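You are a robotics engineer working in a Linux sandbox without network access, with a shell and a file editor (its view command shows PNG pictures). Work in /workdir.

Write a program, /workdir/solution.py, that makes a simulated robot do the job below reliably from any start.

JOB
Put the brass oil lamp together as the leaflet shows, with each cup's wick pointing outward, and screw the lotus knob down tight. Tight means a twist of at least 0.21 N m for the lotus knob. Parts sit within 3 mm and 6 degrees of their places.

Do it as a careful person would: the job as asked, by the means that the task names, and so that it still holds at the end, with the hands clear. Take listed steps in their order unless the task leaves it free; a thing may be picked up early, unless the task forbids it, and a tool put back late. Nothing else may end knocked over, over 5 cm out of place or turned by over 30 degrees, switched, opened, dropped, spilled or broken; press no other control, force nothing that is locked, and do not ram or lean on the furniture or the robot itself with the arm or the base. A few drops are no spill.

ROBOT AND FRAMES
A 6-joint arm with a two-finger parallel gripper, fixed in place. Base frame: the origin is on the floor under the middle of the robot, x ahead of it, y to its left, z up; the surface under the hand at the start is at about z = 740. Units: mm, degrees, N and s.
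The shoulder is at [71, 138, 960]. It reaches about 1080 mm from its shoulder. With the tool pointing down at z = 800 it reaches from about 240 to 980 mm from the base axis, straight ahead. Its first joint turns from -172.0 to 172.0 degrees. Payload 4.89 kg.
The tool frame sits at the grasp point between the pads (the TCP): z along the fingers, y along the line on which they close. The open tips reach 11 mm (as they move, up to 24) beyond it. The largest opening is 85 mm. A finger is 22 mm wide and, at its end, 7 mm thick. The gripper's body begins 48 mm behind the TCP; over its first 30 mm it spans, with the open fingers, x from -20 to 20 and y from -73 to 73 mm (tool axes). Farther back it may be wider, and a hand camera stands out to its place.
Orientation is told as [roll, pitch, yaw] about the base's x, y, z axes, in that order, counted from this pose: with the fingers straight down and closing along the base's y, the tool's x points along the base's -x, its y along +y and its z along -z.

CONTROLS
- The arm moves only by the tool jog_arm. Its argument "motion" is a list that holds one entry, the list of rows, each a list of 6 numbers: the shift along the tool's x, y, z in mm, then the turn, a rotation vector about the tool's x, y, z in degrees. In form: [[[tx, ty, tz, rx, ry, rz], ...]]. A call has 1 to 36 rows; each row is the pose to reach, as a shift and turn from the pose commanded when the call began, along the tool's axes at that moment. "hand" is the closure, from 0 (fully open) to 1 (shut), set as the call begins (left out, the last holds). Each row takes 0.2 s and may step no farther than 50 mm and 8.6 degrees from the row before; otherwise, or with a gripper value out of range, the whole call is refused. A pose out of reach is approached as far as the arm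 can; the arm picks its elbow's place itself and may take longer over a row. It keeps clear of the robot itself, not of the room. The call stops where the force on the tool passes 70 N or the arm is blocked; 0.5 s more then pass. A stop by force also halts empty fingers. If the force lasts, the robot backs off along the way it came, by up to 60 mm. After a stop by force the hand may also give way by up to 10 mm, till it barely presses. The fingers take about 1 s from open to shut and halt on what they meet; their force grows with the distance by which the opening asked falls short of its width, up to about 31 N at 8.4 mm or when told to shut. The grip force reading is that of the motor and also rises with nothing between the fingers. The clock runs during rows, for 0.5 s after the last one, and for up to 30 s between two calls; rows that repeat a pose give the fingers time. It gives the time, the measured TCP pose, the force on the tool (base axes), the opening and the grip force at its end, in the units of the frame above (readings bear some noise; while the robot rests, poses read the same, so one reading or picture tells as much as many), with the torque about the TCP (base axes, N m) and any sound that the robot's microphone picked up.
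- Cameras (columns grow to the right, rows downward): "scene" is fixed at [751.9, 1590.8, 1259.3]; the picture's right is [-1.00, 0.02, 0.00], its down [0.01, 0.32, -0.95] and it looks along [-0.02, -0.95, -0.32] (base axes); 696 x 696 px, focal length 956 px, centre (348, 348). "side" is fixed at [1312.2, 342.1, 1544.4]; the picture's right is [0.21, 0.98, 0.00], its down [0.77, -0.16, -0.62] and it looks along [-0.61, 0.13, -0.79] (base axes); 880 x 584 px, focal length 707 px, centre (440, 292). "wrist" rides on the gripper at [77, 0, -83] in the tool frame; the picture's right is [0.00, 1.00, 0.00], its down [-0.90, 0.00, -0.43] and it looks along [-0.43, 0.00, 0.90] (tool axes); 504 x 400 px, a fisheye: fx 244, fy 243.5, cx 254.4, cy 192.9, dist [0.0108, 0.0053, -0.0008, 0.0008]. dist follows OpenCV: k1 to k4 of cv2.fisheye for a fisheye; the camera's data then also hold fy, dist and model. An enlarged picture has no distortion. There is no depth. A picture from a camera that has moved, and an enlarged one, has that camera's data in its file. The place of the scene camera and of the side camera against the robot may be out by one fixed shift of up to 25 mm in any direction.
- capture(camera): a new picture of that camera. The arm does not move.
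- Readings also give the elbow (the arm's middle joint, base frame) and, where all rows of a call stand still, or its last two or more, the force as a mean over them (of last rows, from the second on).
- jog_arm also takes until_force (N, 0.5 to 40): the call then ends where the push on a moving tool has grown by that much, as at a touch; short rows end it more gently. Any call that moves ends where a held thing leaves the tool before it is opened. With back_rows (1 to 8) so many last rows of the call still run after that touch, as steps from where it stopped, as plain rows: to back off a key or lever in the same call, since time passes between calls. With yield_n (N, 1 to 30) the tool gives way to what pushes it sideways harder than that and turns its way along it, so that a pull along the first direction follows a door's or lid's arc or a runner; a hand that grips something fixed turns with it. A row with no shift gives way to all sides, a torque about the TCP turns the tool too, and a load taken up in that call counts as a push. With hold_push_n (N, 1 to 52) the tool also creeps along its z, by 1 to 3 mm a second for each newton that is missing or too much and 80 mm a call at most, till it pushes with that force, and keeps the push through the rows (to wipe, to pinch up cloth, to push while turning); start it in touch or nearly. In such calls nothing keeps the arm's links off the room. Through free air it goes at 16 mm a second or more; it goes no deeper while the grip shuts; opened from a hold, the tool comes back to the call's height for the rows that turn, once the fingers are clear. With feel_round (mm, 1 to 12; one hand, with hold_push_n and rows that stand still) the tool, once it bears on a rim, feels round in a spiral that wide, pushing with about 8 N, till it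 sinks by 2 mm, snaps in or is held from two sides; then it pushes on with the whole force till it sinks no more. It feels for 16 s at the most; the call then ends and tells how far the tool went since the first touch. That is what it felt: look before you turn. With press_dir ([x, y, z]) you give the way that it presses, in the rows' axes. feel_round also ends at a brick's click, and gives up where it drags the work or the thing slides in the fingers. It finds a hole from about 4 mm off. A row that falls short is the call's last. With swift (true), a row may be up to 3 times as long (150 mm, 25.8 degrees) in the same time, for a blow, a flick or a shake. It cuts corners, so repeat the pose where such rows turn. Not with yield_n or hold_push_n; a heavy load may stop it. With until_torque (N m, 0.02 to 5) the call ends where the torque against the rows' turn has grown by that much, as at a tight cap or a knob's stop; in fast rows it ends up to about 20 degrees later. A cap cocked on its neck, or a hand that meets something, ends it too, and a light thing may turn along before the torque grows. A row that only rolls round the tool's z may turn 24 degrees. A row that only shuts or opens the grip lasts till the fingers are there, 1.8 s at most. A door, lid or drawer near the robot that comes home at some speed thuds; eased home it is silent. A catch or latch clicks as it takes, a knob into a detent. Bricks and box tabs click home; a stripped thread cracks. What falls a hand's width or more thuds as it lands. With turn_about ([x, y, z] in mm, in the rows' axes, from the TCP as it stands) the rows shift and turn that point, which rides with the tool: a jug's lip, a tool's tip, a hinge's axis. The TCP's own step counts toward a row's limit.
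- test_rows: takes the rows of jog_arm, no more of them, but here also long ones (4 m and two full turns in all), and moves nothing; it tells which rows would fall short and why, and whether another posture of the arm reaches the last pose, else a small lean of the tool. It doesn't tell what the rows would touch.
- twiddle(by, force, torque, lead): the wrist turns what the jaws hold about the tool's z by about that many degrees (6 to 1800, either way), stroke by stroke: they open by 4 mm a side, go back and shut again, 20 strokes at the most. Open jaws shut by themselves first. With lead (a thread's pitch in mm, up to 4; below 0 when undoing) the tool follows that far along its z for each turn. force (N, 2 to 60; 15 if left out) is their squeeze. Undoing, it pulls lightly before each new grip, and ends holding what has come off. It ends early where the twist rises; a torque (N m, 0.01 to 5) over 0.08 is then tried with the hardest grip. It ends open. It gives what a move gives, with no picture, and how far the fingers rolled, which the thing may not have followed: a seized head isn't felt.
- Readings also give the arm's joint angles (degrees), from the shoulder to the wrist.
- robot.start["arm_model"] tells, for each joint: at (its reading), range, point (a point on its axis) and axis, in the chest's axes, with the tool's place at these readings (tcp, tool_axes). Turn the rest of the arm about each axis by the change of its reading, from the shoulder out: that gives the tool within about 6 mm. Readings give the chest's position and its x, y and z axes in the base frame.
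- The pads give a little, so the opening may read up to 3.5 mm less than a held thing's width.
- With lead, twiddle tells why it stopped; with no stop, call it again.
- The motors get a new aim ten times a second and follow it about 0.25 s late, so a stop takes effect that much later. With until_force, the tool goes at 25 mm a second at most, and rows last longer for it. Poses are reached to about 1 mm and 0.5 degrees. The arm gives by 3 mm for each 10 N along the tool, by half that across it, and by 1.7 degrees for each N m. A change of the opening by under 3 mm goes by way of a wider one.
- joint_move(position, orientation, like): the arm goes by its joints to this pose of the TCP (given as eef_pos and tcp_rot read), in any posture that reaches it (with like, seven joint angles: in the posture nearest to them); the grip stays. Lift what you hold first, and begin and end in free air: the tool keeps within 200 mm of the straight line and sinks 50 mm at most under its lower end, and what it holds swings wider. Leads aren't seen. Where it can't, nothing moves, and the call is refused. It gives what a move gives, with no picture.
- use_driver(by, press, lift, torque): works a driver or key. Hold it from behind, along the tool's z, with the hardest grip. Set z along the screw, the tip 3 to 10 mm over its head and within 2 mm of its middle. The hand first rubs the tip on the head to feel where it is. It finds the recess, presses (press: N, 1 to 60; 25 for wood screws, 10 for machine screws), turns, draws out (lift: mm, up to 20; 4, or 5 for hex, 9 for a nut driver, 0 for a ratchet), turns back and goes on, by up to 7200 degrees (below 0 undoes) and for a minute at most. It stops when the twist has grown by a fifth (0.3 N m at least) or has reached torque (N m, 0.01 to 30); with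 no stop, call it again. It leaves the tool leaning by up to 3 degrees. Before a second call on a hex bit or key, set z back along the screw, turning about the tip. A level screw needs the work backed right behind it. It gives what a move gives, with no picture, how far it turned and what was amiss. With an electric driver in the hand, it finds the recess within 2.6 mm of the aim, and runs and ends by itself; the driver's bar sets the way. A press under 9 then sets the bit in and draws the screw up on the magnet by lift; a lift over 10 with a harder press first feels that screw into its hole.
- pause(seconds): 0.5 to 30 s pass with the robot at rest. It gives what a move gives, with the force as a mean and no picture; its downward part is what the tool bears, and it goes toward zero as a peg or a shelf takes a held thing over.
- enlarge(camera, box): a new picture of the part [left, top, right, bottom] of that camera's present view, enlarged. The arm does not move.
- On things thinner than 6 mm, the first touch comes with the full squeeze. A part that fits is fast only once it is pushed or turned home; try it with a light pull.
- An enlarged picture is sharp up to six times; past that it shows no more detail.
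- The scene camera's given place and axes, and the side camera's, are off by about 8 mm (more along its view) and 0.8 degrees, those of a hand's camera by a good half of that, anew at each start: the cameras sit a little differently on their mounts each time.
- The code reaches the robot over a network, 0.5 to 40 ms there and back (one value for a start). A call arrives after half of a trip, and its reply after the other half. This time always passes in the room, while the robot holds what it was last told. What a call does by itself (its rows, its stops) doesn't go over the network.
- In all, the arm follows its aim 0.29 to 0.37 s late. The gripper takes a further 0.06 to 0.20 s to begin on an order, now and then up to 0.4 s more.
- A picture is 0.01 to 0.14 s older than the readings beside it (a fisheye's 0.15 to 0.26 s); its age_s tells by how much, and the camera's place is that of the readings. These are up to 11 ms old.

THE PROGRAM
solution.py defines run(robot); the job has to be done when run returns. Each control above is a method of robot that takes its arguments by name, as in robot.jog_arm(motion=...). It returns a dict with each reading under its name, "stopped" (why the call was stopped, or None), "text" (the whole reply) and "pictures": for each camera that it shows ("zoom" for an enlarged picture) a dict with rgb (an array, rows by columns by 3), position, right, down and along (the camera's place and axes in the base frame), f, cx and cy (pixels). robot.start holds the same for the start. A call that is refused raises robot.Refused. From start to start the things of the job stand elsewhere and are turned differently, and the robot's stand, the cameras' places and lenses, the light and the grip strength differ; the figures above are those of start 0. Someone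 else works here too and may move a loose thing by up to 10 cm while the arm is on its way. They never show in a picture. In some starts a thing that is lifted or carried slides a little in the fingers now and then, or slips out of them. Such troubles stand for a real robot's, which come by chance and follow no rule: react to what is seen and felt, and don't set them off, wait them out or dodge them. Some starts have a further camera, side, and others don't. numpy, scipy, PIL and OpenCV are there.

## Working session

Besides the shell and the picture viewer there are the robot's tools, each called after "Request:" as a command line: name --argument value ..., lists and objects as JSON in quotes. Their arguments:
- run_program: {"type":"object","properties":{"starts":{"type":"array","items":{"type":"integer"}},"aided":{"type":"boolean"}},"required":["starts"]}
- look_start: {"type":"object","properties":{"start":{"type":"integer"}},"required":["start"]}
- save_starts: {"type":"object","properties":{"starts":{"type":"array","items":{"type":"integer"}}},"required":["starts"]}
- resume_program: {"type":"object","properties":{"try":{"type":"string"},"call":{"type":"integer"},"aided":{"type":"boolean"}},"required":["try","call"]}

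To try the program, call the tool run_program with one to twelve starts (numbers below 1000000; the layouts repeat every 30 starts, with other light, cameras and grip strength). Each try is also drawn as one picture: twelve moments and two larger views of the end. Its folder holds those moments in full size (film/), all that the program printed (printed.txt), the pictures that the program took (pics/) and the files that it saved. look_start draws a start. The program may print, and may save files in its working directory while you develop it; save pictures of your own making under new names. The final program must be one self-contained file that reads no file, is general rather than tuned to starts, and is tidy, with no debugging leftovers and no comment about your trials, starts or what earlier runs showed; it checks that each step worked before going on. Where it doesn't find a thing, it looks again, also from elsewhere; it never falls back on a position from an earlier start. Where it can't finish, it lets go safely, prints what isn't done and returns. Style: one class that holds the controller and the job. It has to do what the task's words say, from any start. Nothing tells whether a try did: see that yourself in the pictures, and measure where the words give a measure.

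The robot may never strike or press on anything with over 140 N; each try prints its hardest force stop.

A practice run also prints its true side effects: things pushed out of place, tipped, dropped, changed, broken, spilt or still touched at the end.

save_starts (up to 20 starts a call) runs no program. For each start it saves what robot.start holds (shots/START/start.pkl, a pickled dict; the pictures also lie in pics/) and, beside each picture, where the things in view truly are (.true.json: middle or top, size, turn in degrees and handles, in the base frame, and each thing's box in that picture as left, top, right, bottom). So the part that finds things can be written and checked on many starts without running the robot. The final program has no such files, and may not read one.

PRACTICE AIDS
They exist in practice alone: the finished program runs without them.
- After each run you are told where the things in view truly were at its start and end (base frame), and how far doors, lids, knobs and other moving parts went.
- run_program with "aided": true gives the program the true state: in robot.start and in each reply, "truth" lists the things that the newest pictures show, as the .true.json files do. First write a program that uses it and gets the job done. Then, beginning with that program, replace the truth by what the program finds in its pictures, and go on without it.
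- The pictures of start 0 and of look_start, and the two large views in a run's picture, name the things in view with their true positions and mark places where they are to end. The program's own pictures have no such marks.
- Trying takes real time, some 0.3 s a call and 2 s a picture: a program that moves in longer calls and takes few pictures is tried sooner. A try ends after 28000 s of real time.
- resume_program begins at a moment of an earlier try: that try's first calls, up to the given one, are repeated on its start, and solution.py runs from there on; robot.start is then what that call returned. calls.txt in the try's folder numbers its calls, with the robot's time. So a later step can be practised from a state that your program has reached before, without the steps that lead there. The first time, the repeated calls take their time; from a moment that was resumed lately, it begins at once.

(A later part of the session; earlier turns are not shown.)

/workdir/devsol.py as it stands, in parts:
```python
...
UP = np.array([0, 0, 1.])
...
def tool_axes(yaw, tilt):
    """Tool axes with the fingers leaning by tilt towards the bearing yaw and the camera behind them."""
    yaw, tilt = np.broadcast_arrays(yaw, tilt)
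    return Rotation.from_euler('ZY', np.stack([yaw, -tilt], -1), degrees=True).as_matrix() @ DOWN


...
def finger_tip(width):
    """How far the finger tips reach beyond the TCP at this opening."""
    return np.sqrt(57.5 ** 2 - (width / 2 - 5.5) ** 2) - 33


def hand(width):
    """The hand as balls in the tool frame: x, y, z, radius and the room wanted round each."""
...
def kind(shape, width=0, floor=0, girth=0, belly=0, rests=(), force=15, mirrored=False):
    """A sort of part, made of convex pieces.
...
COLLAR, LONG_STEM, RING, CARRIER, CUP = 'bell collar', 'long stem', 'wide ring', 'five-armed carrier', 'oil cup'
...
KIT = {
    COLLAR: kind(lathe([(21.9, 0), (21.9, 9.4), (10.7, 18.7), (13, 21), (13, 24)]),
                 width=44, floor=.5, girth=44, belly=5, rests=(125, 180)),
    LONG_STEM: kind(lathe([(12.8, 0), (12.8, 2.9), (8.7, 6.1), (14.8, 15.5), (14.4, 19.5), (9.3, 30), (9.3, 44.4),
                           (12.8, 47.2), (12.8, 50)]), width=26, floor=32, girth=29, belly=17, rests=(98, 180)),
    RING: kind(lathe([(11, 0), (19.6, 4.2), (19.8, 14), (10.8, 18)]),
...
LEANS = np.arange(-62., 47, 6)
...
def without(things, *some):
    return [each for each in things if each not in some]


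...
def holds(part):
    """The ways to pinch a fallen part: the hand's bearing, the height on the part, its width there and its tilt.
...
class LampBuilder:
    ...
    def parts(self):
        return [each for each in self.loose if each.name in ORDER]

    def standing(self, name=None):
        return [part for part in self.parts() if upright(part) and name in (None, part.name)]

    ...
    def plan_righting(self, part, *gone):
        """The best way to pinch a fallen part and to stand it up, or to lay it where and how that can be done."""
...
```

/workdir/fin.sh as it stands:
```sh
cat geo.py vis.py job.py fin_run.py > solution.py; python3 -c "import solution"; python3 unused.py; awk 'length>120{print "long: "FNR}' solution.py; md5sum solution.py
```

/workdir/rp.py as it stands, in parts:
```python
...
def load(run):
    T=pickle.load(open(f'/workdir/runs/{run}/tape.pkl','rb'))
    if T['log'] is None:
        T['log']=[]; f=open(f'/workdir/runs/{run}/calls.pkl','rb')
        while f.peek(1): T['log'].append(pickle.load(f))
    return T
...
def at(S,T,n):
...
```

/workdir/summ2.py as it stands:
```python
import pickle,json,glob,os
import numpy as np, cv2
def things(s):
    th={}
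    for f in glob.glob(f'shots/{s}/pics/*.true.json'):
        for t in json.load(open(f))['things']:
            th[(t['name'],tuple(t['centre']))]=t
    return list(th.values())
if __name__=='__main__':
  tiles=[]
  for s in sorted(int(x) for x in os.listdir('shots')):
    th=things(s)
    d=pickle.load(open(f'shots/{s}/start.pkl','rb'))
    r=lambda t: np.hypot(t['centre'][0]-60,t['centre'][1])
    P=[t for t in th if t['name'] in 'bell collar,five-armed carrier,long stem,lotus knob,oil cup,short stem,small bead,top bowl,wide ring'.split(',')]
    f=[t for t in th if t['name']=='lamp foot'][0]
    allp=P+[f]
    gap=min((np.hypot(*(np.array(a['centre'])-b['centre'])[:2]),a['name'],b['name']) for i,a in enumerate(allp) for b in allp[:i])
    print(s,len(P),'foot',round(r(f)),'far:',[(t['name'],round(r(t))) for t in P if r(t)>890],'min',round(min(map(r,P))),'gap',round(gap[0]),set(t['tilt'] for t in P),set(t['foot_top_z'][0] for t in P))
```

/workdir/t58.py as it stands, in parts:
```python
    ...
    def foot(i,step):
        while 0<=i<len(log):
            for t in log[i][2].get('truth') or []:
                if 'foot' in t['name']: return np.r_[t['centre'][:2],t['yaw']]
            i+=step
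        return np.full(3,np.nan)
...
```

```bash
cd /workdir && cat mc.py; grep -n "^def hand" -A22 geo.py; cat > t79.py <<'EOF'
import rp,numpy as np
import devsol as S
from devsol import *
T=rp.load('048_start0'); s=rp.at(S,T,586)
part=without(s.parts(),*s.standing())[0]; kind=KIT[CUP]; axis=part.axes[:,2]
print(part.place-s.foot,axis,holds(part), s.plan_righting(part).room,[s.plan_righting(part,l).room for l in s.leaflets])
for gone in ([],s.leaflets):
  obstacles=s.obstacles(part,*gone)
  for top in (15,30,60):
    o=[]
    for yaw in range(0,360,20):
        axes=tool_axes(yaw,LEANS); tips=kind.belly*axis+7*axes[:,:,2]
        tips[:,2]=np.maximum(tips[:,2],s.foot[2]+1.5-part.place[2]+11*np.abs(axes[:,2,0]))
        offsets=tips-finger_tip(36)*axes[:,:,2]
        room=np.min([s.room(obstacles,part.place+offsets+h*UP,axes,hand(w)) for h,w in ((0,36),*product(range(0,top+1,15),[50]))],0)
        o.append(f'{yaw}:{room.max():.1f}@{LEANS[room.argmax()]:.0f}')
    print(len(gone),top,*o)
EOF
python3 t79.py; grep -h -B2 "slipped out" runs/03[4-5]*/log.txt runs/04[0-2]*/log.txt 2>/dev/null | grep -c TROUBLE; grep -h "tumbled" runs/03[45]*/log.txt runs/04[0-2]*/log.txt | wc -l
```

```text
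"""offline Monte-Carlo: a part falls somewhere; can the planner recover it?  mc.py first last"""
import time
from harness import *
import replay
W=pickle.load(open('v/worlds.pkl','rb'))
class MC(Sim):
    def __init__(s,st):
        w=W[st]; s.foot=w['foot']; s.rim=w['rim']; s.cloud=w['cloud']; s.clutter=w['clutter']; s.slid=[]
        s.leaflets=[Record(name='leaflet',axes=a,place=p,skin=np.r_[BOARD,SOLE]) for a,p in w['leaflets']]
        s.loose=[thing(*x) for x in w['loose']]
        s.built=[]; s.held=None; s.last=None; s.emptied=[]; s.troubles=Counter(); s.tight=False; s.level=None; s.out=[]
        s.p=s.overhead(s.foot,0); s.state={'gripper_width':85}
    def put(s,seat,axes): s.down=thing(s.held.name,axes,seat.place); super().put(seat,axes)
    def carried(s): return LampBuilder.carried(s)
    def examine(s,stranger):
        p=s.down; k=KIT[p.name]; tilt=np.degrees(np.arccos(np.clip(p.axes[2,2],-1,1)))
        to=0 if tilt<k.steady else min(k.rests,key=lambda r:abs(r-tilt))
        axes=turn((to-tilt)*heading(bearing(p.axes[:,2])+90))@p.axes
        s.loose=without(s.loose,stranger)+[laid(p.name,axes,stranger.place)]; s.out.append(f'->{to}')
def laid(name,axes,at):
    pts=KIT[name].skin@axes.T
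    return thing(name,axes,at-np.r_[pts.mean(0)[:2],pts[:,2].min()])
def case(seed):
    g=np.random.default_rng(seed); st=g.choice(sorted(W)); s=MC(st); k=g.integers(13)
    for name in ORDER[:k+1]:
        part=s.standing(name)[g.integers(len(s.standing(name)))]; s.loose=without(s.loose,part); s.emptied.append(part.place); seat=s.next_seat(name)
        if len(s.built)<k: s.built.append(thing(name,turn((seat.yaw or 0)*UP),seat.place))
    others=cKDTree(np.r_[points_of(s.loose+s.lamp()+s.leaflets),s.clutter]); kind=KIT[name]
    while 1:
        share=0 if g.random()<.5 else g.random()
        at=part.place+share*(s.foot-part.place)+g.normal(0,45+45*share,3); at[2]=s.foot[2]
        tilt=0 if g.random()<(.85 if name in(CARRIER,BOWL) else .3) else g.choice(kind.rests)
        p=laid(name,turn(g.uniform(0,360)*UP)@turn([tilt,0,0])@turn(g.uniform(0,360)*UP),at)
        if s.inland(at[None])[0]>10 and others.query(points_of([p]))[0].min()>2 and span(at-s.foot)>70 and all(off_sole((at-l.place)@l.axes)>0 for l in s.leaflets): break
    s.loose.append(p); s.info=f"{seed} L{st} {name} t{tilt} r{span(at-SHOULDER):.0f} foot{span(at-s.foot):.0f} "+' '.join(f'{n}{cKDTree(x).query(points_of([p]))[0].min():.0f}' for n,x in(('cl',s.clutter),('pa',points_of(s.loose[:-1])),('le',points_of(s.leaflets))) if len(x) and cKDTree(x).query(points_of([p]))[0].min()<45)
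    return s,p
def recover(s,p):
    name=p.name
    for _ in range(2):
        s.stand_up_fallen()
    if without(s.parts(),*s.standing()): return f'STUCK {s.plan_righting(without(s.parts(),*s.standing())[0]).room:.1f}'
    if name==CUP:
        while len(s.standing(CUP))>1: s.loose=without(s.loose,s.standing(CUP)[0])
    s.add(name); return 'ok'
if __name__=='__main__':
  for seed in (range(*map(int,sys.argv[1].split('-'))) if '-' in sys.argv[1] else map(int,sys.argv[1].split(','))):
    s,p=case(seed); t0=time.time()
    try: r=recover(s,p)
    except Trouble as e: r='TROUBLE '+str(e)
    print(s.info,'=>',r,f'{time.time()-t0:.0f}s','|','; '.join(s.out),flush=True)
89:def hand(width):
90-    """The hand as balls in the tool frame: x, y, z, radius and the room wanted round each."""
91-    y, tip = width / 2, finger_tip(width)
92-    knuckle = (y + 26, tip - 51)
93-    bars = []
94-    for s in (-1, 1):
95-        bars += [((x, s * (y + 3.5), tip - 3.5), (x, s * (y + 3.5), tip - 17), 3.5, 5) for x in (-7.5, 0, 7.5)]
96-        for x in (-6, 6):
97-            bars += [((x, s * (y + 6.5), tip - 24), (x, s * (y + 8), tip - 44), 7, 6),
98-                     ((x, s * (y + 16), tip - 47), (x, s * knuckle[0], knuckle[1]), 7, 8),
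99-                     ((x, s * knuckle[0], knuckle[1] - 12), (x, s * 60, -80), 9, 8)]
100-        bars += [((x, s * (y + 8), tip - 44), (x, s * 16, -66), 6, 6) for x in (-14, 14)]
101-    bars += [((0, -24, -82), (0, 24, -82), 22, 6), ((0, 0, -112), (0, 0, -130), 39, 6),
102-             ((-49, -12, -87), (-49, 12, -87), 5, 6), ((-39, 0, -99), (-39, 0, -106), 17, 6),
103-             ((82, 0, -94), (82, 0, -95), 19, 8), ((40, 0, -117), (66, 0, -104), 10, 8)]
104-    return np.array([(*p, radius, room) for a, b, radius, room in bars
105-                     for p in np.linspace(a, b, 2 + int(np.linalg.norm(np.subtract(a, b)) / radius / 1.6))])
106-
107-
108-def leg(start, end, mm=32, degrees=7):
109-    """Poses from start to end, swinging round the robot and rolling the way that the wrist allows."""
110-    (p0, a0), (p1, a1) = start, end
111-    swing, _, roll, _, _ = posture(np.array([p0, p1]), np.array([a0, a1]))
[-72.13060705  12.37259551  31.06050556] [ 0.66087044 -0.09454648 -0.7445208 ] [(np.float64(-8.141692913644976), 21, 36, np.float64(138.11795603078352), True)] -9 [-9, -9]
0 15 0:-0.4@28 20:-1.1@22 40:-1.6@22 60:-2.1@-50 80:-1.5@-62 100:-0.7@-62 120:-0.6@-62 140:-0.4@-62 160:-0.4@-50 180:-0.6@-26 200:-9.0@-62 220:-1.8@-20 240:-1.7@46 260:-1.1@46 280:-0.6@46 300:-0.6@46 320:-0.4@46 340:-0.3@46
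0 30 0:-0.4@28 20:-1.1@22 40:-1.6@22 60:-2.1@-50 80:-1.5@-62 100:-0.7@-62 120:-0.6@-62 140:-0.4@-62 160:-0.4@-50 180:-0.6@-26 200:-9.0@-62 220:-1.8@-20 240:-2.3@-14 260:-1.1@46 280:-0.7@46 300:-1.0@46 320:-0.4@46 340:-0.3@46
0 60 0:-0.4@28 20:-1.1@22 40:-1.6@22 60:-2.7@10 80:-1.5@-62 100:-0.7@-62 120:-0.6@-62 140:-0.4@-62 160:-0.4@-50 180:-0.6@-26 200:-9.0@-62 220:-1.8@-20 240:-2.3@-14 260:-1.1@46 280:-0.7@46 300:-1.0@46 320:-0.4@46 340:-0.3@46
2 15 0:-0.4@28 20:-0.4@28 40:-0.5@34 60:-0.5@46 80:-0.8@-62 100:-0.7@-62 120:-0.6@-62 140:-0.4@-62 160:-0.3@-62 180:-0.5@-50 200:-9.0@-62 220:-0.5@-44 240:-0.5@-44 260:-0.8@-62 280:-0.6@46 300:-0.6@46 320:-0.4@46 340:-0.3@46
2 30 0:-0.4@28 20:-0.4@28 40:-0.5@34 60:-0.5@46 80:-0.8@-62 100:-0.7@-62 120:-0.6@-62 140:-0.4@-62 160:-0.3@-62 180:-0.5@-50 200:-9.0@-62 220:-0.5@-44 240:-0.5@-44 260:-0.8@-62 280:-0.7@46 300:-1.0@46 320:-0.4@46 340:-0.3@46
2 60 0:-0.4@28 20:-0.5@34 40:-0.8@46 60:-0.8@46 80:-0.8@-62 100:-0.7@-62 120:-0.6@-62 140:-0.4@-62 160:-0.3@-62 180:-0.5@-50 200:-9.0@-62 220:-1.0@-44 240:-0.5@-44 260:-0.8@-62 280:-0.7@46 300:-1.0@46 320:-0.4@46 340:-0.3@46
23
52
```

```bash
cd /workdir && sh fin.sh && cp solution.py old/final_E.py && diff old/final_D.py solution.py; rm -f runs/04[67]*/calls.pkl
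```

```text
388cd558a93802245ea5b16bc79fd96a  solution.py
178c178
< def kind(shape, width=0, floor=0, girth=0, belly=0, rests=(), force=15, reversible=False):
---
> def kind(shape, width=0, floor=0, girth=0, belly=0, rests=(), force=15, mirrored=False):
183c183
<     It is carried with this grip force. A reversible one is the same either way up.
---
>     It is carried with this grip force. A mirrored one has the same outline either way up.
194c194
<                   rests=rests, steady=steady, force=force, reversible=reversible)
---
>                   rests=rests, steady=steady, force=force, mirrored=mirrored)
208a209
> BORE, CHAMFER = 4.5, 6  # the radius of a part's hole at its top and at its underside
228c229
<                width=40, floor=1, girth=40, belly=9, rests=(30, 90), reversible=True),
---
>                width=40, floor=1, girth=40, belly=9, rests=(30, 90, 180), mirrored=True),
235c236
<                      width=24, floor=21, girth=24, belly=33, rests=(90,), reversible=True),
---
>                      width=24, floor=21, girth=24, belly=33, rests=(90, 180), mirrored=True),
239c240
<                width=25, floor=1, girth=25, belly=7, rests=(90,), reversible=True),
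---
>                width=25, floor=1, girth=25, belly=7, rests=(90, 180), mirrored=True),
467a469,484
> def wrong_way_up(views, height, axes, place):
>     """Whether the views show the wider mouth of a part's hole at the end that was taken for its top."""
>     x, y = np.mgrid[-1:1.1:.25, -1:1.1:.25]
>     shifts, votes = np.c_[x.ravel(), y.ravel(), 0 * x.ravel()][:, None], 0.
>     for view in views:
>         facing = (view.eye - place) @ axes[:, 2] / np.linalg.norm(view.eye - place)
>         contrasts = []
>         for radius in (BORE, CHAMFER):
>             rings = [place + (shifts + circle(radius + step, height * (facing > 0), 40)) @ axes.T for step in (-.5, .5)]
>             inner, outer = (np.log(sample(view.grey, project(view, ring)) + 10) for ring in rings)
>             contrasts.append(np.percentile(np.nan_to_num(np.abs(outer - inner)), 30, axis=1).max())
>         slant = max(abs(facing) - .25, 0) * (1 - facing ** 2)  # seen end on, the bore shows through the chamfer
>         votes += np.sign(facing) * slant * (contrasts[1] - contrasts[0]) / (sum(contrasts) + .03)
>     return votes > 0
> 
> 
595c612,613
<         return [(bearing(part.axes[:, 0]) + angle, kind.belly, kind.girth, tilt, True)
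---
>         belly = kind.height - kind.belly if kind.mirrored else kind.belly
>         return [(bearing(part.axes[:, 0]) + angle, belly, kind.girth, tilt, True)
598,599d615
<     if kind.reversible:
<         ways.append((way + 180, kind.height - kind.belly, kind.girth, 180 - tilt, True))
1036c1052
<         peaks = (depth == maximum_filter(depth, 9)) & (depth > 4) & (span(grid - self.foot) > 70)
---
>         peaks = (depth == maximum_filter(depth, 9)) & (depth > 2) & (span(grid - self.foot) > 70)
1103a1120,1121
>         if KIT[name].mirrored and wrong_way_up(views, KIT[name].height, axes, place):
>             axes, place = axes * [1, -1, -1], place + KIT[name].height * axes[:, 2]
```

Request:
run_program --starts '[124,125,126,127,128,129]'

```text
start 124: the program ran to its end; ended at 1039 s after 502 calls; force stops 0; side effects: none; picture: runs/049_start124/film.png
truly, at the start (base frame, mm): lamp foot middle [252.0, 767.0, 855.0], turned -175.0 degrees; bell collar middle [303.0, 885.0, 752.0], turned 144.0 degrees; long stem middle [374.0, 814.0, 765.0], turned -123.0 degrees; wide ring middle [495.0, 785.0, 749.0], turned -34.0 degrees; five-armed carrier middle [447.0, 653.0, 751.0], turned 180.0 degrees; short stem middle [387.0, 754.0, 758.0], turned 164.0 degrees; top bowl middle [293.0, 613.0, 753.0], turned -56.0 degrees; small bead middle [82.0, 565.0, 747.0], turned 93.0 degrees; oil cup middle [176.0, 931.0, 754.0], turned -3.0 degrees; oil cup middle [174.0, 614.0, 754.0], turned 132.0 degrees; oil cup middle [21.0, 790.0, 754.0], turned -4.0 degrees; oil cup middle [104.0, 860.0, 754.0], turned -141.0 degrees; oil cup middle [37.0, 711.0, 754.0], turned -136.0 degrees; lotus knob middle [-67.0, 792.0, 766.0], turned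 65.0 degrees; leaflet middle [257.0, 415.0, 873.0], turned 179.0 degrees
truly, at the end (base frame, mm): lamp foot middle [252.0, 767.0, 855.0], turned -175.0 degrees; bell collar middle [251.0, 768.0, 782.0], turned 135.0 degrees; long stem middle [252.0, 768.0, 819.0], turned -109.0 degrees; wide ring middle [252.0, 767.0, 853.0], turned -34.0 degrees; five-armed carrier middle [250.0, 773.0, 873.0], turned -170.0 degrees; short stem middle [251.0, 767.0, 902.0], turned 151.0 degrees; top bowl middle [252.0, 767.0, 933.0], turned -66.0 degrees; small bead middle [252.0, 768.0, 953.0], turned 83.0 degrees; oil cup middle [220.0, 703.0, 881.0], turned -117.0 degrees; oil cup middle [181.0, 777.0, 881.0], turned 171.0 degrees; oil cup middle [313.0, 800.0, 881.0], turned 28.0 degrees; oil cup middle [302.0, 718.0, 881.0], turned -44.0 degrees; oil cup middle [239.0, 836.0, 881.0], turned 101.0 degrees; lotus knob middle [252.0, 767.0, 986.0], turned 39.0 degrees; leaflet middle [257.0, 415.0, 873.0], turned 179.0 degrees
Trouble: the fingers did not close on the small bead.
The lamp is built and its knob is tight.

start 125: the program ran to its end; ended at 926 s after 439 calls; force stops 0; side effects: none; picture: runs/049_start125/film.png
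truly, at the start (base frame, mm): lamp foot middle [403.0, 776.0, 855.0], turned -180.0 degrees; bell collar middle [488.0, 903.0, 752.0], turned -60.0 degrees; long stem middle [548.0, 739.0, 765.0], turned -129.0 degrees; wide ring middle [325.0, 561.0, 749.0], turned -86.0 degrees; five-armed carrier middle [492.0, 607.0, 751.0], turned -166.0 degrees; short stem middle [420.0, 882.0, 758.0], turned 114.0 degrees; top bowl middle [279.0, 648.0, 753.0], turned -172.0 degrees; small bead middle [2.0, 713.0, 747.0], turned 88.0 degrees; oil cup middle [201.0, 874.0, 754.0], turned -24.0 degrees; oil cup middle [83.0, 763.0, 754.0], turned 130.0 degrees; oil cup middle [204.0, 779.0, 754.0], turned 35.0 degrees; oil cup middle [139.0, 559.0, 754.0], turned 132.0 degrees; oil cup middle [32.0, 598.0, 754.0], turned 162.0 degrees; lotus knob middle [119.0, 697.0, 766.0], turned -73.0 degrees; leaflet middle [220.0, 402.0, 873.0], turned 180.0 degrees
truly, at the end (base frame, mm): lamp foot middle [403.0, 776.0, 855.0], turned -180.0 degrees; bell collar middle [403.0, 776.0, 782.0], turned -68.0 degrees; long stem middle [404.0, 776.0, 819.0], turned -127.0 degrees; wide ring middle [403.0, 776.0, 853.0], turned -68.0 degrees; five-armed carrier middle [402.0, 782.0, 873.0], turned -169.0 degrees; short stem middle [404.0, 776.0, 902.0], turned 102.0 degrees; top bowl middle [403.0, 777.0, 933.0], turned -167.0 degrees; small bead middle [403.0, 777.0, 953.0], turned 88.0 degrees; oil cup middle [454.0, 727.0, 881.0], turned -44.0 degrees; oil cup middle [390.0, 845.0, 881.0], turned 101.0 degrees; oil cup middle [465.0, 810.0, 881.0], turned 28.0 degrees; oil cup middle [373.0, 712.0, 881.0], turned -115.0 degrees; oil cup middle [333.0, 785.0, 881.0], turned 172.0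 degrees; lotus knob middle [403.0, 776.0, 986.0], turned -97.0 degrees
The lamp is built and its knob is tight.

start 126: the program ran to its end; ended at 1327 s after 712 calls; force stops 0; side effects: lamp bud on the floor; picture: runs/049_start126/film.png
truly, at the start (base frame, mm): lamp foot middle [619.0, -171.0, 855.0], turned -27.0 degrees; bell collar middle [851.0, -270.0, 752.0], turned -164.0 degrees; long stem middle [820.0, -393.0, 765.0], turned -148.0 degrees; wide ring middle [710.0, -305.0, 749.0], turned 155.0 degrees; five-armed carrier middle [551.0, -426.0, 751.0], turned 111.0 degrees; short stem middle [755.0, -190.0, 758.0], turned -74.0 degrees; top bowl middle [528.0, 25.0, 753.0], turned 90.0 degrees; small bead middle [601.0, 90.0, 747.0], turned 132.0 degrees; oil cup middle [687.0, -25.0, 754.0], turned -2.0 degrees; oil cup middle [756.0, -5.0, 754.0], turned -83.0 degrees; oil cup middle [843.0, -135.0, 754.0], turned 65.0 degrees; oil cup middle [761.0, 78.0, 754.0], turned -6.0 degrees; oil cup middle [756.0, -376.0, 754.0], turned -86.0 degrees; lotus knob middle [845.0, 67.0, 766.0], turned 154.0 degrees; leaflet middle [335.0, -214.0, 873.0], turned 91.0 degrees
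truly, at the end (base frame, mm): lamp foot middle [619.0, -172.0, 855.0], turned -27.0 degrees; bell collar middle [619.0, -172.0, 782.0], turned -139.0 degrees; long stem middle [620.0, -172.0, 819.0], turned -160.0 degrees; wide ring middle [619.0, -172.0, 853.0], turned 155.0 degrees; five-armed carrier middle [625.0, -169.0, 873.0], turned 109.0 degrees; short stem middle [619.0, -172.0, 902.0], turned -70.0 degrees; top bowl middle [619.0, -171.0, 933.0], turned 80.0 degrees; small bead middle [620.0, -172.0, 953.0], turned 124.0 degrees; oil cup middle [685.0, -148.0, 881.0], turned 20.0 degrees; oil cup middle [551.0, -151.0, 881.0], turned 163.0 degrees; oil cup middle [617.0, -101.0, 881.0], turned 91.0 degrees; oil cup middle [578.0, -230.0, 881.0], turned -125.0 degrees; oil cup middle [662.0, -228.0, 881.0], turned -52.0 degrees; lotus knob middle [1097.0, 92.0, 14.0], turned 70.0 degrees
Trouble: the oil cup slipped out of the fingers.
Trouble: the lotus knob slipped out of the fingers.
Trouble: the lotus knob was not found.
Trouble: the lotus knob was not found.
Trouble: the lotus knob was not found.
Trouble: the lotus knob was not found.
Not done: lotus knob, tightening the knob

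start 127: the program ran to its end; ended at 1221 s after 616 calls; force stops 0; side effects: none; picture: runs/049_start127/film.png
truly, at the start (base frame, mm): lamp foot middle [299.0, 748.0, 855.0], turned -179.0 degrees; bell collar middle [164.0, 844.0, 752.0], turned 178.0 degrees; long stem middle [402.0, 832.0, 765.0], turned -83.0 degrees; wide ring middle [472.0, 755.0, 749.0], turned 68.0 degrees; five-armed carrier middle [474.0, 644.0, 751.0], turned 3.0 degrees; short stem middle [531.0, 843.0, 758.0], turned 167.0 degrees; top bowl middle [276.0, 571.0, 753.0], turned -18.0 degrees; small bead middle [395.0, 530.0, 747.0], turned -5.0 degrees; oil cup middle [214.0, 928.0, 754.0], turned -134.0 degrees; oil cup middle [49.0, 831.0, 754.0], turned 80.0 degrees; oil cup middle [336.0, 885.0, 754.0], turned 69.0 degrees; oil cup middle [-12.0, 871.0, 754.0], turned -97.0 degrees; oil cup middle [124.0, 624.0, 754.0], turned 106.0 degrees; lotus knob middle [64.0, 590.0, 766.0], turned 39.0 degrees; leaflet middle [350.0, 394.0, 873.0], turned 180.0 degrees
truly, at the end (base frame, mm): lamp foot middle [299.0, 748.0, 855.0], turned -179.0 degrees; bell collar middle [299.0, 748.0, 782.0], turned 166.0 degrees; long stem middle [299.0, 747.0, 819.0], turned -86.0 degrees; wide ring middle [299.0, 747.0, 853.0], turned 76.0 degrees; five-armed carrier middle [297.0, 742.0, 873.0], turned -18.0 degrees; short stem middle [298.0, 748.0, 902.0], turned 163.0 degrees; top bowl middle [299.0, 748.0, 933.0], turned -17.0 degrees; small bead middle [299.0, 748.0, 953.0], turned -5.0 degrees; oil cup middle [278.0, 680.0, 881.0], turned -109.0 degrees; oil cup middle [356.0, 707.0, 881.0], turned -35.0 degrees; oil cup middle [356.0, 790.0, 881.0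], turned 38.0 degrees; oil cup middle [229.0, 748.0, 881.0], turned 180.0 degrees; oil cup middle [277.0, 815.0, 881.0], turned 108.0 degrees; lotus knob middle [299.0, 748.0, 986.0], turned 12.0 degrees
Trouble: the oil cup is not where it was.
Trouble: the wide ring slipped out of the fingers.
The lamp is built and its knob is tight.

start 128: the program ran to its end; ended at 993 s after 493 calls; force stops 0; side effects: none; picture: runs/049_start128/film.png
truly, at the start (base frame, mm): lamp foot middle [615.0, 470.0, 855.0], turned -39.0 degrees; bell collar middle [903.0, 319.0, 752.0], turned -110.0 degrees; long stem middle [828.0, 461.0, 765.0], turned 162.0 degrees; wide ring middle [805.0, 252.0, 749.0], turned -68.0 degrees; five-armed carrier middle [698.0, 155.0, 751.0], turned 138.0 degrees; short stem middle [976.0, 305.0, 758.0], turned 17.0 degrees; top bowl middle [561.0, 290.0, 753.0], turned -48.0 degrees; small bead middle [463.0, 436.0, 747.0], turned 74.0 degrees; oil cup middle [754.0, 382.0, 754.0], turned 101.0 degrees; oil cup middle [556.0, 657.0, 754.0], turned 167.0 degrees; oil cup middle [512.0, 565.0, 754.0], turned -129.0 degrees; oil cup middle [440.0, 500.0, 754.0], turned 48.0 degrees; oil cup middle [754.0, 488.0, 754.0], turned -42.0 degrees; lotus knob middle [389.0, 539.0, 766.0], turned 122.0 degrees; leaflet middle [33.0, 542.0, 873.0], turned 135.0 degrees; press bridge middle [145.0, 682.0, 751.0], turned 135.0 degrees
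truly, at the end (base frame, mm): lamp foot middle [615.0, 471.0, 855.0], turned -39.0 degrees; bell collar middle [614.0, 471.0, 782.0], turned -113.0 degrees; long stem middle [615.0, 471.0, 819.0], turned 175.0 degrees; wide ring middle [615.0, 471.0, 853.0], turned -65.0 degrees; five-armed carrier middle [616.0, 477.0, 873.0], turned 166.0 degrees; short stem middle [615.0, 471.0, 902.0], turned 16.0 degrees; top bowl middle [615.0, 471.0, 933.0], turned -40.0 degrees; small bead middle [615.0, 471.0, 953.0], turned 74.0 degrees; oil cup middle [632.0, 539.0, 881.0], turned 76.0 degrees; oil cup middle [561.0, 425.0, 881.0], turned -140.0 degrees; oil cup middle [555.0, 508.0, 881.0], turned 147.0 degrees; oil cup middle [685.0, 475.0, 881.0], turned 4.0 degrees; oil cup middle [642.0, 405.0, 881.0], turned -68.0 degrees; lotus knob middle [615.0, 471.0, 986.0], turned 95.0 degrees
Trouble: the fingers did not close on the bell collar.
The lamp is built and its knob is tight.

start 129: the program ran to its end; ended at 1025 s after 523 calls; force stops 0; side effects: none; picture: runs/049_start129/film.png
truly, at the start (base frame, mm): lamp foot middle [300.0, 705.0, 855.0], turned -180.0 degrees; bell collar middle [259.0, 850.0, 752.0], turned -91.0 degrees; long stem middle [487.0, 736.0, 765.0], turned -5.0 degrees; wide ring middle [420.0, 783.0, 749.0], turned -83.0 degrees; five-armed carrier middle [481.0, 563.0, 751.0], turned 171.0 degrees; short stem middle [470.0, 841.0, 758.0], turned -155.0 degrees; top bowl middle [328.0, 528.0, 753.0], turned -46.0 degrees; small bead middle [186.0, 647.0, 747.0], turned -43.0 degrees; oil cup middle [25.0, 638.0, 754.0], turned 111.0 degrees; oil cup middle [36.0, 772.0, 754.0], turned -120.0 degrees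; oil cup middle [47.0, 493.0, 754.0], turned 46.0 degrees; oil cup middle [193.0, 805.0, 754.0], turned 88.0 degrees; oil cup middle [204.0, 530.0, 754.0], turned -45.0 degrees; lotus knob middle [121.0, 760.0, 766.0], turned -36.0 degrees; wooden piston middle [-80.0, 630.0, 776.0], turned 0.0 degrees; star die middle [-70.0, 545.0, 748.0], turned 0.0 degrees
truly, at the end (base frame, mm): lamp foot middle [300.0, 705.0, 855.0], turned 180.0 degrees; bell collar middle [299.0, 705.0, 782.0], turned -91.0 degrees; long stem middle [301.0, 705.0, 819.0], turned -26.0 degrees; wide ring middle [300.0, 704.0, 853.0], turned -91.0 degrees; five-armed carrier middle [299.0, 711.0, 873.0], turned -174.0 degrees; short stem middle [300.0, 705.0, 902.0], turned -150.0 degrees; top bowl middle [300.0, 705.0, 933.0], turned -44.0 degrees; small bead middle [300.0, 705.0, 953.0], turned -43.0 degrees; oil cup middle [231.0, 719.0, 881.0], turned 166.0 degrees; oil cup middle [292.0, 775.0, 881.0], turned 97.0 degrees; oil cup middle [347.0, 652.0, 881.0], turned -48.0 degrees; oil cup middle [265.0, 644.0, 881.0], turned -120.0 degrees; oil cup middle [364.0, 733.0, 881.0], turned 24.0 degrees; lotus knob middle [300.0, 705.0, 986.0], turned -70.0 degrees
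Trouble: the wide ring slipped out of the fingers.
The lamp is built and its knob is tight.
```

```bash
cd /workdir; grep -n "pause\|twiddle" runs/049_start126/calls.txt; sed -n 130,160p geo.py; cat harness.py
```

```text
272:272 488.2 s pause
536:536 957.7 s pause
580:580 1050.5 s pause
625:625 1145.5 s pause
669:669 1237.1 s pause
711:711 1322.1 s pause

def find_route(start, end, margin):
    """The shortest of many ways between two poses whose margin is good, else the best to be had: (poses, margin)."""
    best, best_margin = [start, end], margin([start, end], 12)
    if best_margin > -.1:
        return best, best_margin
    random, (places, axes), routes = np.random.default_rng(0), leg(start, end, mm=10, degrees=2), []
    for bold in np.linspace(0, 1, 250):
        top, route = max(start[0][2], end[0][2]) + random.uniform(-20, 40 + 170 * bold), [start, end]
        for i, j in np.sort(random.beta(.35, .35, (2, 2)) * (len(places) - 1), 0).round().astype(int):
            via = places[i] + random.normal(0, 110 * bold ** 2, 3) * [1, 1, 0]
            route.insert(-1, (via + (top - via[2]) * min(random.uniform(0, 3), 1) * UP, axes[j if bold > .5 else i]))
        routes.append(route)
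    routes.sort(key=lambda route: np.linalg.norm(np.diff([place for place, _ in route], axis=0), axis=1).sum())
    routes += [[start, *((place, tool_axes(bearing(frame[:, 1]) - 90, 0)) for place, frame in route[1:-1]), end]
               for route in routes[::2]]  # the same ways with the fingers straight down
    best_margin = -np.inf
    for i in range(850):
        size = random.uniform(.2, 1)
        route = routes[i] if i < len(routes) else [start, *((
            place + random.normal(0, 30 * size, 3), turn(random.normal(0, 8 * size, 3)) @ frame)
            for place, frame in best[1:-1]), end]
        if margin(route, 60) > best_margin and (found := margin(route, 12)) > best_margin:
            best, best_margin = route, found
        if best_margin > -.1 - i / 3000:
            break
    return best, best_margin
"""plans whole jobs offline with the true layouts"""
import time
from replay import *
from summ2 import things
LF=pickle.load(open('leaflets.pkl','rb'))
MAPS={int(k.split('start')[1]):v for k,v in pickle.load(open('v/clouds2.pkl','rb')).items()}
def sheet(t,foot):
    n=heading(t['yaw']+90); c=np.array(t['centre'])
    if (foot-c)@n<0: n=-n
    return Record(name='leaflet',axes=turn(bearing(n)*UP),place=c*[1,1,0]+740*UP-52*n,skin=np.r_[BOARD,SOLE])
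class Sim(LampBuilder):
    def __init__(s,st):
        th=things(st); s.foot=origin([t for t in th if t['name']=='lamp foot'][0])
        s.leaflets=[sheet(t,s.foot) for t in LF[st%30]]; s.slid=[]
        s.clutter=np.vstack([NOTHING]+[np.vstack([circle(t['size'][0]/2,z,24) for z in np.arange(745,t['foot_top_z'][1]+1,5)])+np.array(t['centre'])*[1,1,0] for t in th if t['name'] not in KIT and t['name'] not in('leaflet','lamp foot')])
        s.loose=[thing(t['name'],turn((t['yaw']-90*(t['name']==CARRIER))*UP),origin(t)) for t in th if t['name'] in KIT]
        s.built=[]; s.held=None; s.last=None; s.emptied=[]; s.troubles=Counter(); s.tight=False; s.level=None; s.out=[]; s.low=9
        s.rim=ConvexHull(np.r_[points_of(s.loose+s.leaflets),s.clutter][:,:2]).equations; s.rim[:,2]-=15
        if st in MAPS:
            import replay; replay.stereo=lambda c:c.astype(float); s.aimed=lambda v:v; s.map_obstacles([[c] for c in MAPS[st][0]])
        s.p=s.overhead(s.foot,0); s.state={'gripper_width':85}
    def pose(s): return s.p
    def go(s,p,a,rest=0,hand=None):
        if hand is not None: s.state['gripper_width']=85*(1-hand)
        pl,ax=leg(s.p,(p,a),mm=10,degrees=3)
        if sys._getframe(1).f_code.co_name=='travel':
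            r=s.room(s.obstacles(),pl,ax,s.body(),0).min()
            if r<.8: s.out.append(f'(path {r:.1f})')
        s.p=(p,a)
    def take(s,way):
        if way.room<.95: s.out.append(f'{way.part.name} r{span(way.part.place-SHOULDER):.0f} room {way.room:.2f} t{-np.degrees(np.arcsin(way.axes[2,0])):.0f}')
        s.approach(way); part=way.part; s.p=(part.place+way.offset,way.axes); s.state['gripper_width']=way.width; tcp,tool=s.p
        s.held=thing(part.name,tool.T@part.axes,(part.place-tcp)@tool); s.held.width=way.width
        s.loose=without(s.loose,part); s.emptied.append(part.place); s.withdraw()
    def put(s,seat,axes):
        s.travel(*s.holding(seat.place+(max(seat.depth,10)+25)*UP,axes))
        if seat.depth: s.built.append(thing(s.held.name,axes,seat.place))
        else: s.out.append(f'aside {s.held.name} {span(seat.place-s.emptied[-1]):.0f}')
        s.held=None; s.state['gripper_width']+=11
    def slide(s,l,pinch,axes,place):
        s.out.append(f'SLIDE {np.round((place-l.place)@l.axes)[:2]} {rotvec(axes@l.axes.T)[2]:.0f} pinch {pinch.at[1]} inland {s.inland((place+64*axes[:,0])[None])[0]:.0f}')
        s.travel(l.place+l.axes@pinch.at+70*UP,l.axes@pinch.axes,70); l.axes,l.place=axes,place; s.p=(place+axes@pinch.at+70*UP,axes@pinch.axes)
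    def shift_leaflet(s,l,way):
        t=time.time(); r=super().shift_leaflet(l,way); s.out.append(f'({r} {time.time()-t:.0f}s)'); return r
    def check_rod(s): s.travel(*s.overhead(s.foot,60))
    def check_pegs(s): s.travel(*s.overhead(s.foot,150,tilt=-6,back=-68,height=310))
    def set_wicks(s,l):
        r=min(s.plan([c]).room for c in s.cups())
        if r<.7: s.out.append(f'twist{len(l)} room {r:.1f}')
    def tighten(s):
        knob=s.built[-1]; knob.place=knob.place+4*UP; t=s.knob_tilts(); w=s.plan([knob],tilts=t); s.approach(w); s.tight=True
        if t[0] or w.room<1: s.out.append(f'knob tilt {t} {w.room:.1f}')
if __name__=='__main__':
  for st in map(int,sys.argv[1:]):
    s=Sim(st); t0=time.time()
    try: s.assemble()
    except Trouble as e: s.out.append('TROUBLE '+str(e))
    print(st,f'r{span(s.foot-SHOULDER):.0f} {time.time()-t0:.0f}s','; '.join(s.out),flush=True)
```

View /workdir/runs/049_start126/film.png

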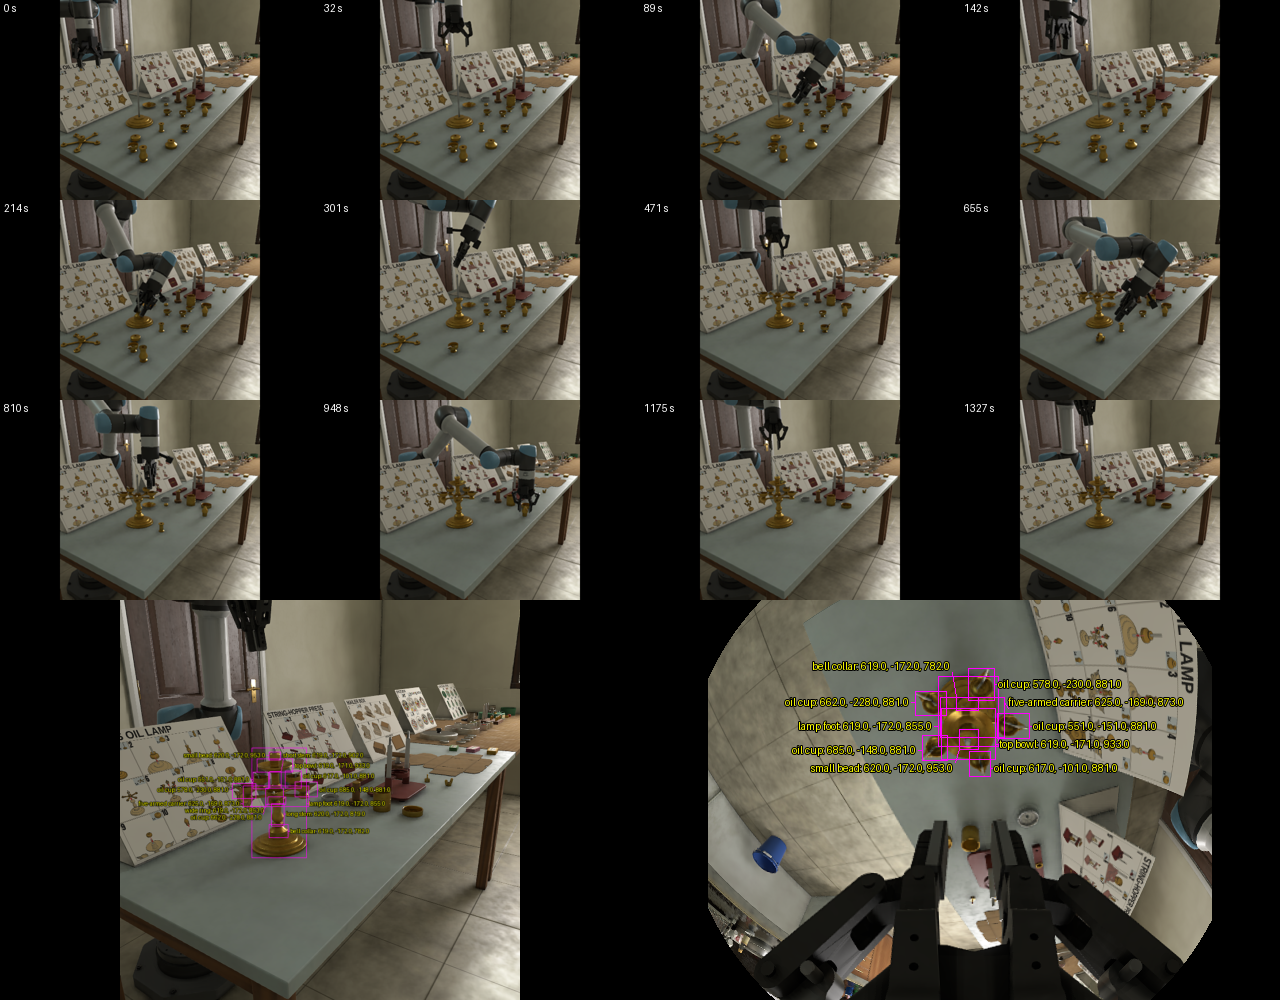

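```bash
cd /workdir && sed -n 526,537p runs/049_start126/calls.txt | tr '\n' ';'; echo; grep -h DROP runs/04[68]*/printed.txt | sed 's/DROP //' | python3 -c "
import sys,re
r=[(float(l.split(',')[-1].strip(' ]\n')),l.split(' [')[0]) for l in sys.stdin]
print(len(r),sorted(r))"; for f in runs/03[45]*/log.txt runs/04[0-8]*/log.txt; do awk -v f=$f '/DROP/{d=1} /take /{d=0;t=$0;p=0} /\] put /{p=1} /TROUBLE/{ if(!d && $0 ~ /left the tool/) {n=split($0,a,"stopped"); print f, substr(t,1,60), (p?"TRAVEL":"LIFT"), substr(a[n],1,12)}; d=1}' $f; done
```

```text
526 939.4 s jog_arm;527 939.4 s enlarge;528 944.0 s jog_arm;529 944.0 s enlarge;530 948.3 s jog_arm;531 949.8 s jog_arm;532 951.2 s jog_arm;533 952.8 s jog_arm;534 954.1 s jog_arm;535 955.2 s jog_arm;536 957.7 s pause;537 963.2 s jog_arm;
49 [(27.0, 'top bowl'), (28.0, 'lotus knob'), (28.0, 'short stem'), (29.0, 'oil cup'), (29.0, 'small bead'), (29.0, 'small bead'), (30.0, 'wide ring'), (31.0, 'wide ring'), (44.0, 'bell collar'), (48.0, 'oil cup'), (56.0, 'oil cup'), (57.0, 'small bead'), (59.0, 'oil cup'), (61.0, 'small bead'), (61.0, 'wide ring'), (62.0, 'oil cup'), (62.0, 'short stem'), (63.0, 'wide ring'), (70.0, 'bell collar'), (79.0, 'long stem'), (80.0, 'small bead'), (81.0, 'short stem'), (81.0, 'wide ring'), (82.0, 'lotus knob'), (82.0, 'lotus knob'), (83.0, 'lotus knob'), (83.0, 'small bead'), (87.0, 'oil cup'), (88.0, 'wide ring'), (93.0, 'short stem'), (108.0, 'five-armed carrier'), (116.0, 'five-armed carrier'), (117.0, 'bell collar'), (120.0, 'long stem'), (131.0, 'wide ring'), (140.0, 'oil cup'), (148.0, 'lotus knob'), (149.0, 'oil cup'), (150.0, 'oil cup'), (156.0, 'oil cup'), (170.0, 'short stem'), (175.0, 'five-armed carrier'), (180.0, 'long stem'), (188.0, 'oil cup'), (193.0, 'small bead'), (199.0, 'oil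 cup'), (203.0, 'small bead'), (233.0, 'short stem'), (239.0, 'top bowl')]
runs/034_start57/log.txt [215 403s] take five-armed carrier [426.0, 650.0, 740.0] roo TRAVEL  in row 1: t
runs/034_start57/log.txt [283 518s] take five-armed carrier [427.0, 650.0, 740.0] roo LIFT  in row 2: t
runs/034_start57/log.txt [348 636s] take five-armed carrier [429.0, 653.0, 740.0] roo LIFT  in row 2: t
runs/034_start61/log.txt [393 709s] take small bead [150.0, 613.0, 740.0] room 1.0 ti TRAVEL  in row 2: t
runs/034_start73/log.txt [142 244s] take bell collar [633.0, 799.0, 740.0] room 0.66  LIFT  in row 3: t
runs/035_start69/log.txt [245 436s] take wide ring [355.0, 796.0, 740.0] room 1.0 til TRAVEL  in row 6: t
runs/035_start70/log.txt [436 844s] take short stem [583.0, 742.0, 740.0] room 1.0 ti LIFT  in row 2: t
runs/035_start70/log.txt [563 1124s] take short stem [517.0, 594.0, 751.0] room 1.86  LIFT  in row 2: t
runs/040_start17/log.txt [244 429s] take oil cup [513.0, 544.0, 740.0] room 1.0 tilt  TRAVEL  in row 11: 
runs/040_start17/log.txt [496 917s] take lotus knob [606.0, 644.0, 740.0] room 1.0 ti LIFT  in row 3: t
runs/041_start1/log.txt [283 494s] take oil cup [-63.0, 821.0, 740.0] room 1.0 tilt  LIFT  in row 2: t
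runs/042_start6/log.txt [287 498s] take oil cup [756.0, -369.0, 740.0] room 1.0 tilt LIFT  in row 2: t
runs/042_start6/log.txt [359 630s] take oil cup [753.0, -387.0, 749.0] room 0.95 til TRAVEL  in row 10: 
runs/042_start6/log.txt [508 898s] take top bowl [528.0, 25.0, 740.0] room 1.0 tilt  LIFT  in row 2: t
runs/043_start9/log.txt [208 359s] take oil cup [140.0, 562.0, 750.0] room 2.0 tilt  TRAVEL  in row 1: t
runs/046_start6/log.txt [224 350s] take wide ring [710.0, -305.0, 740.0] room 1.0 ti TRAVEL  in row 3: t
```

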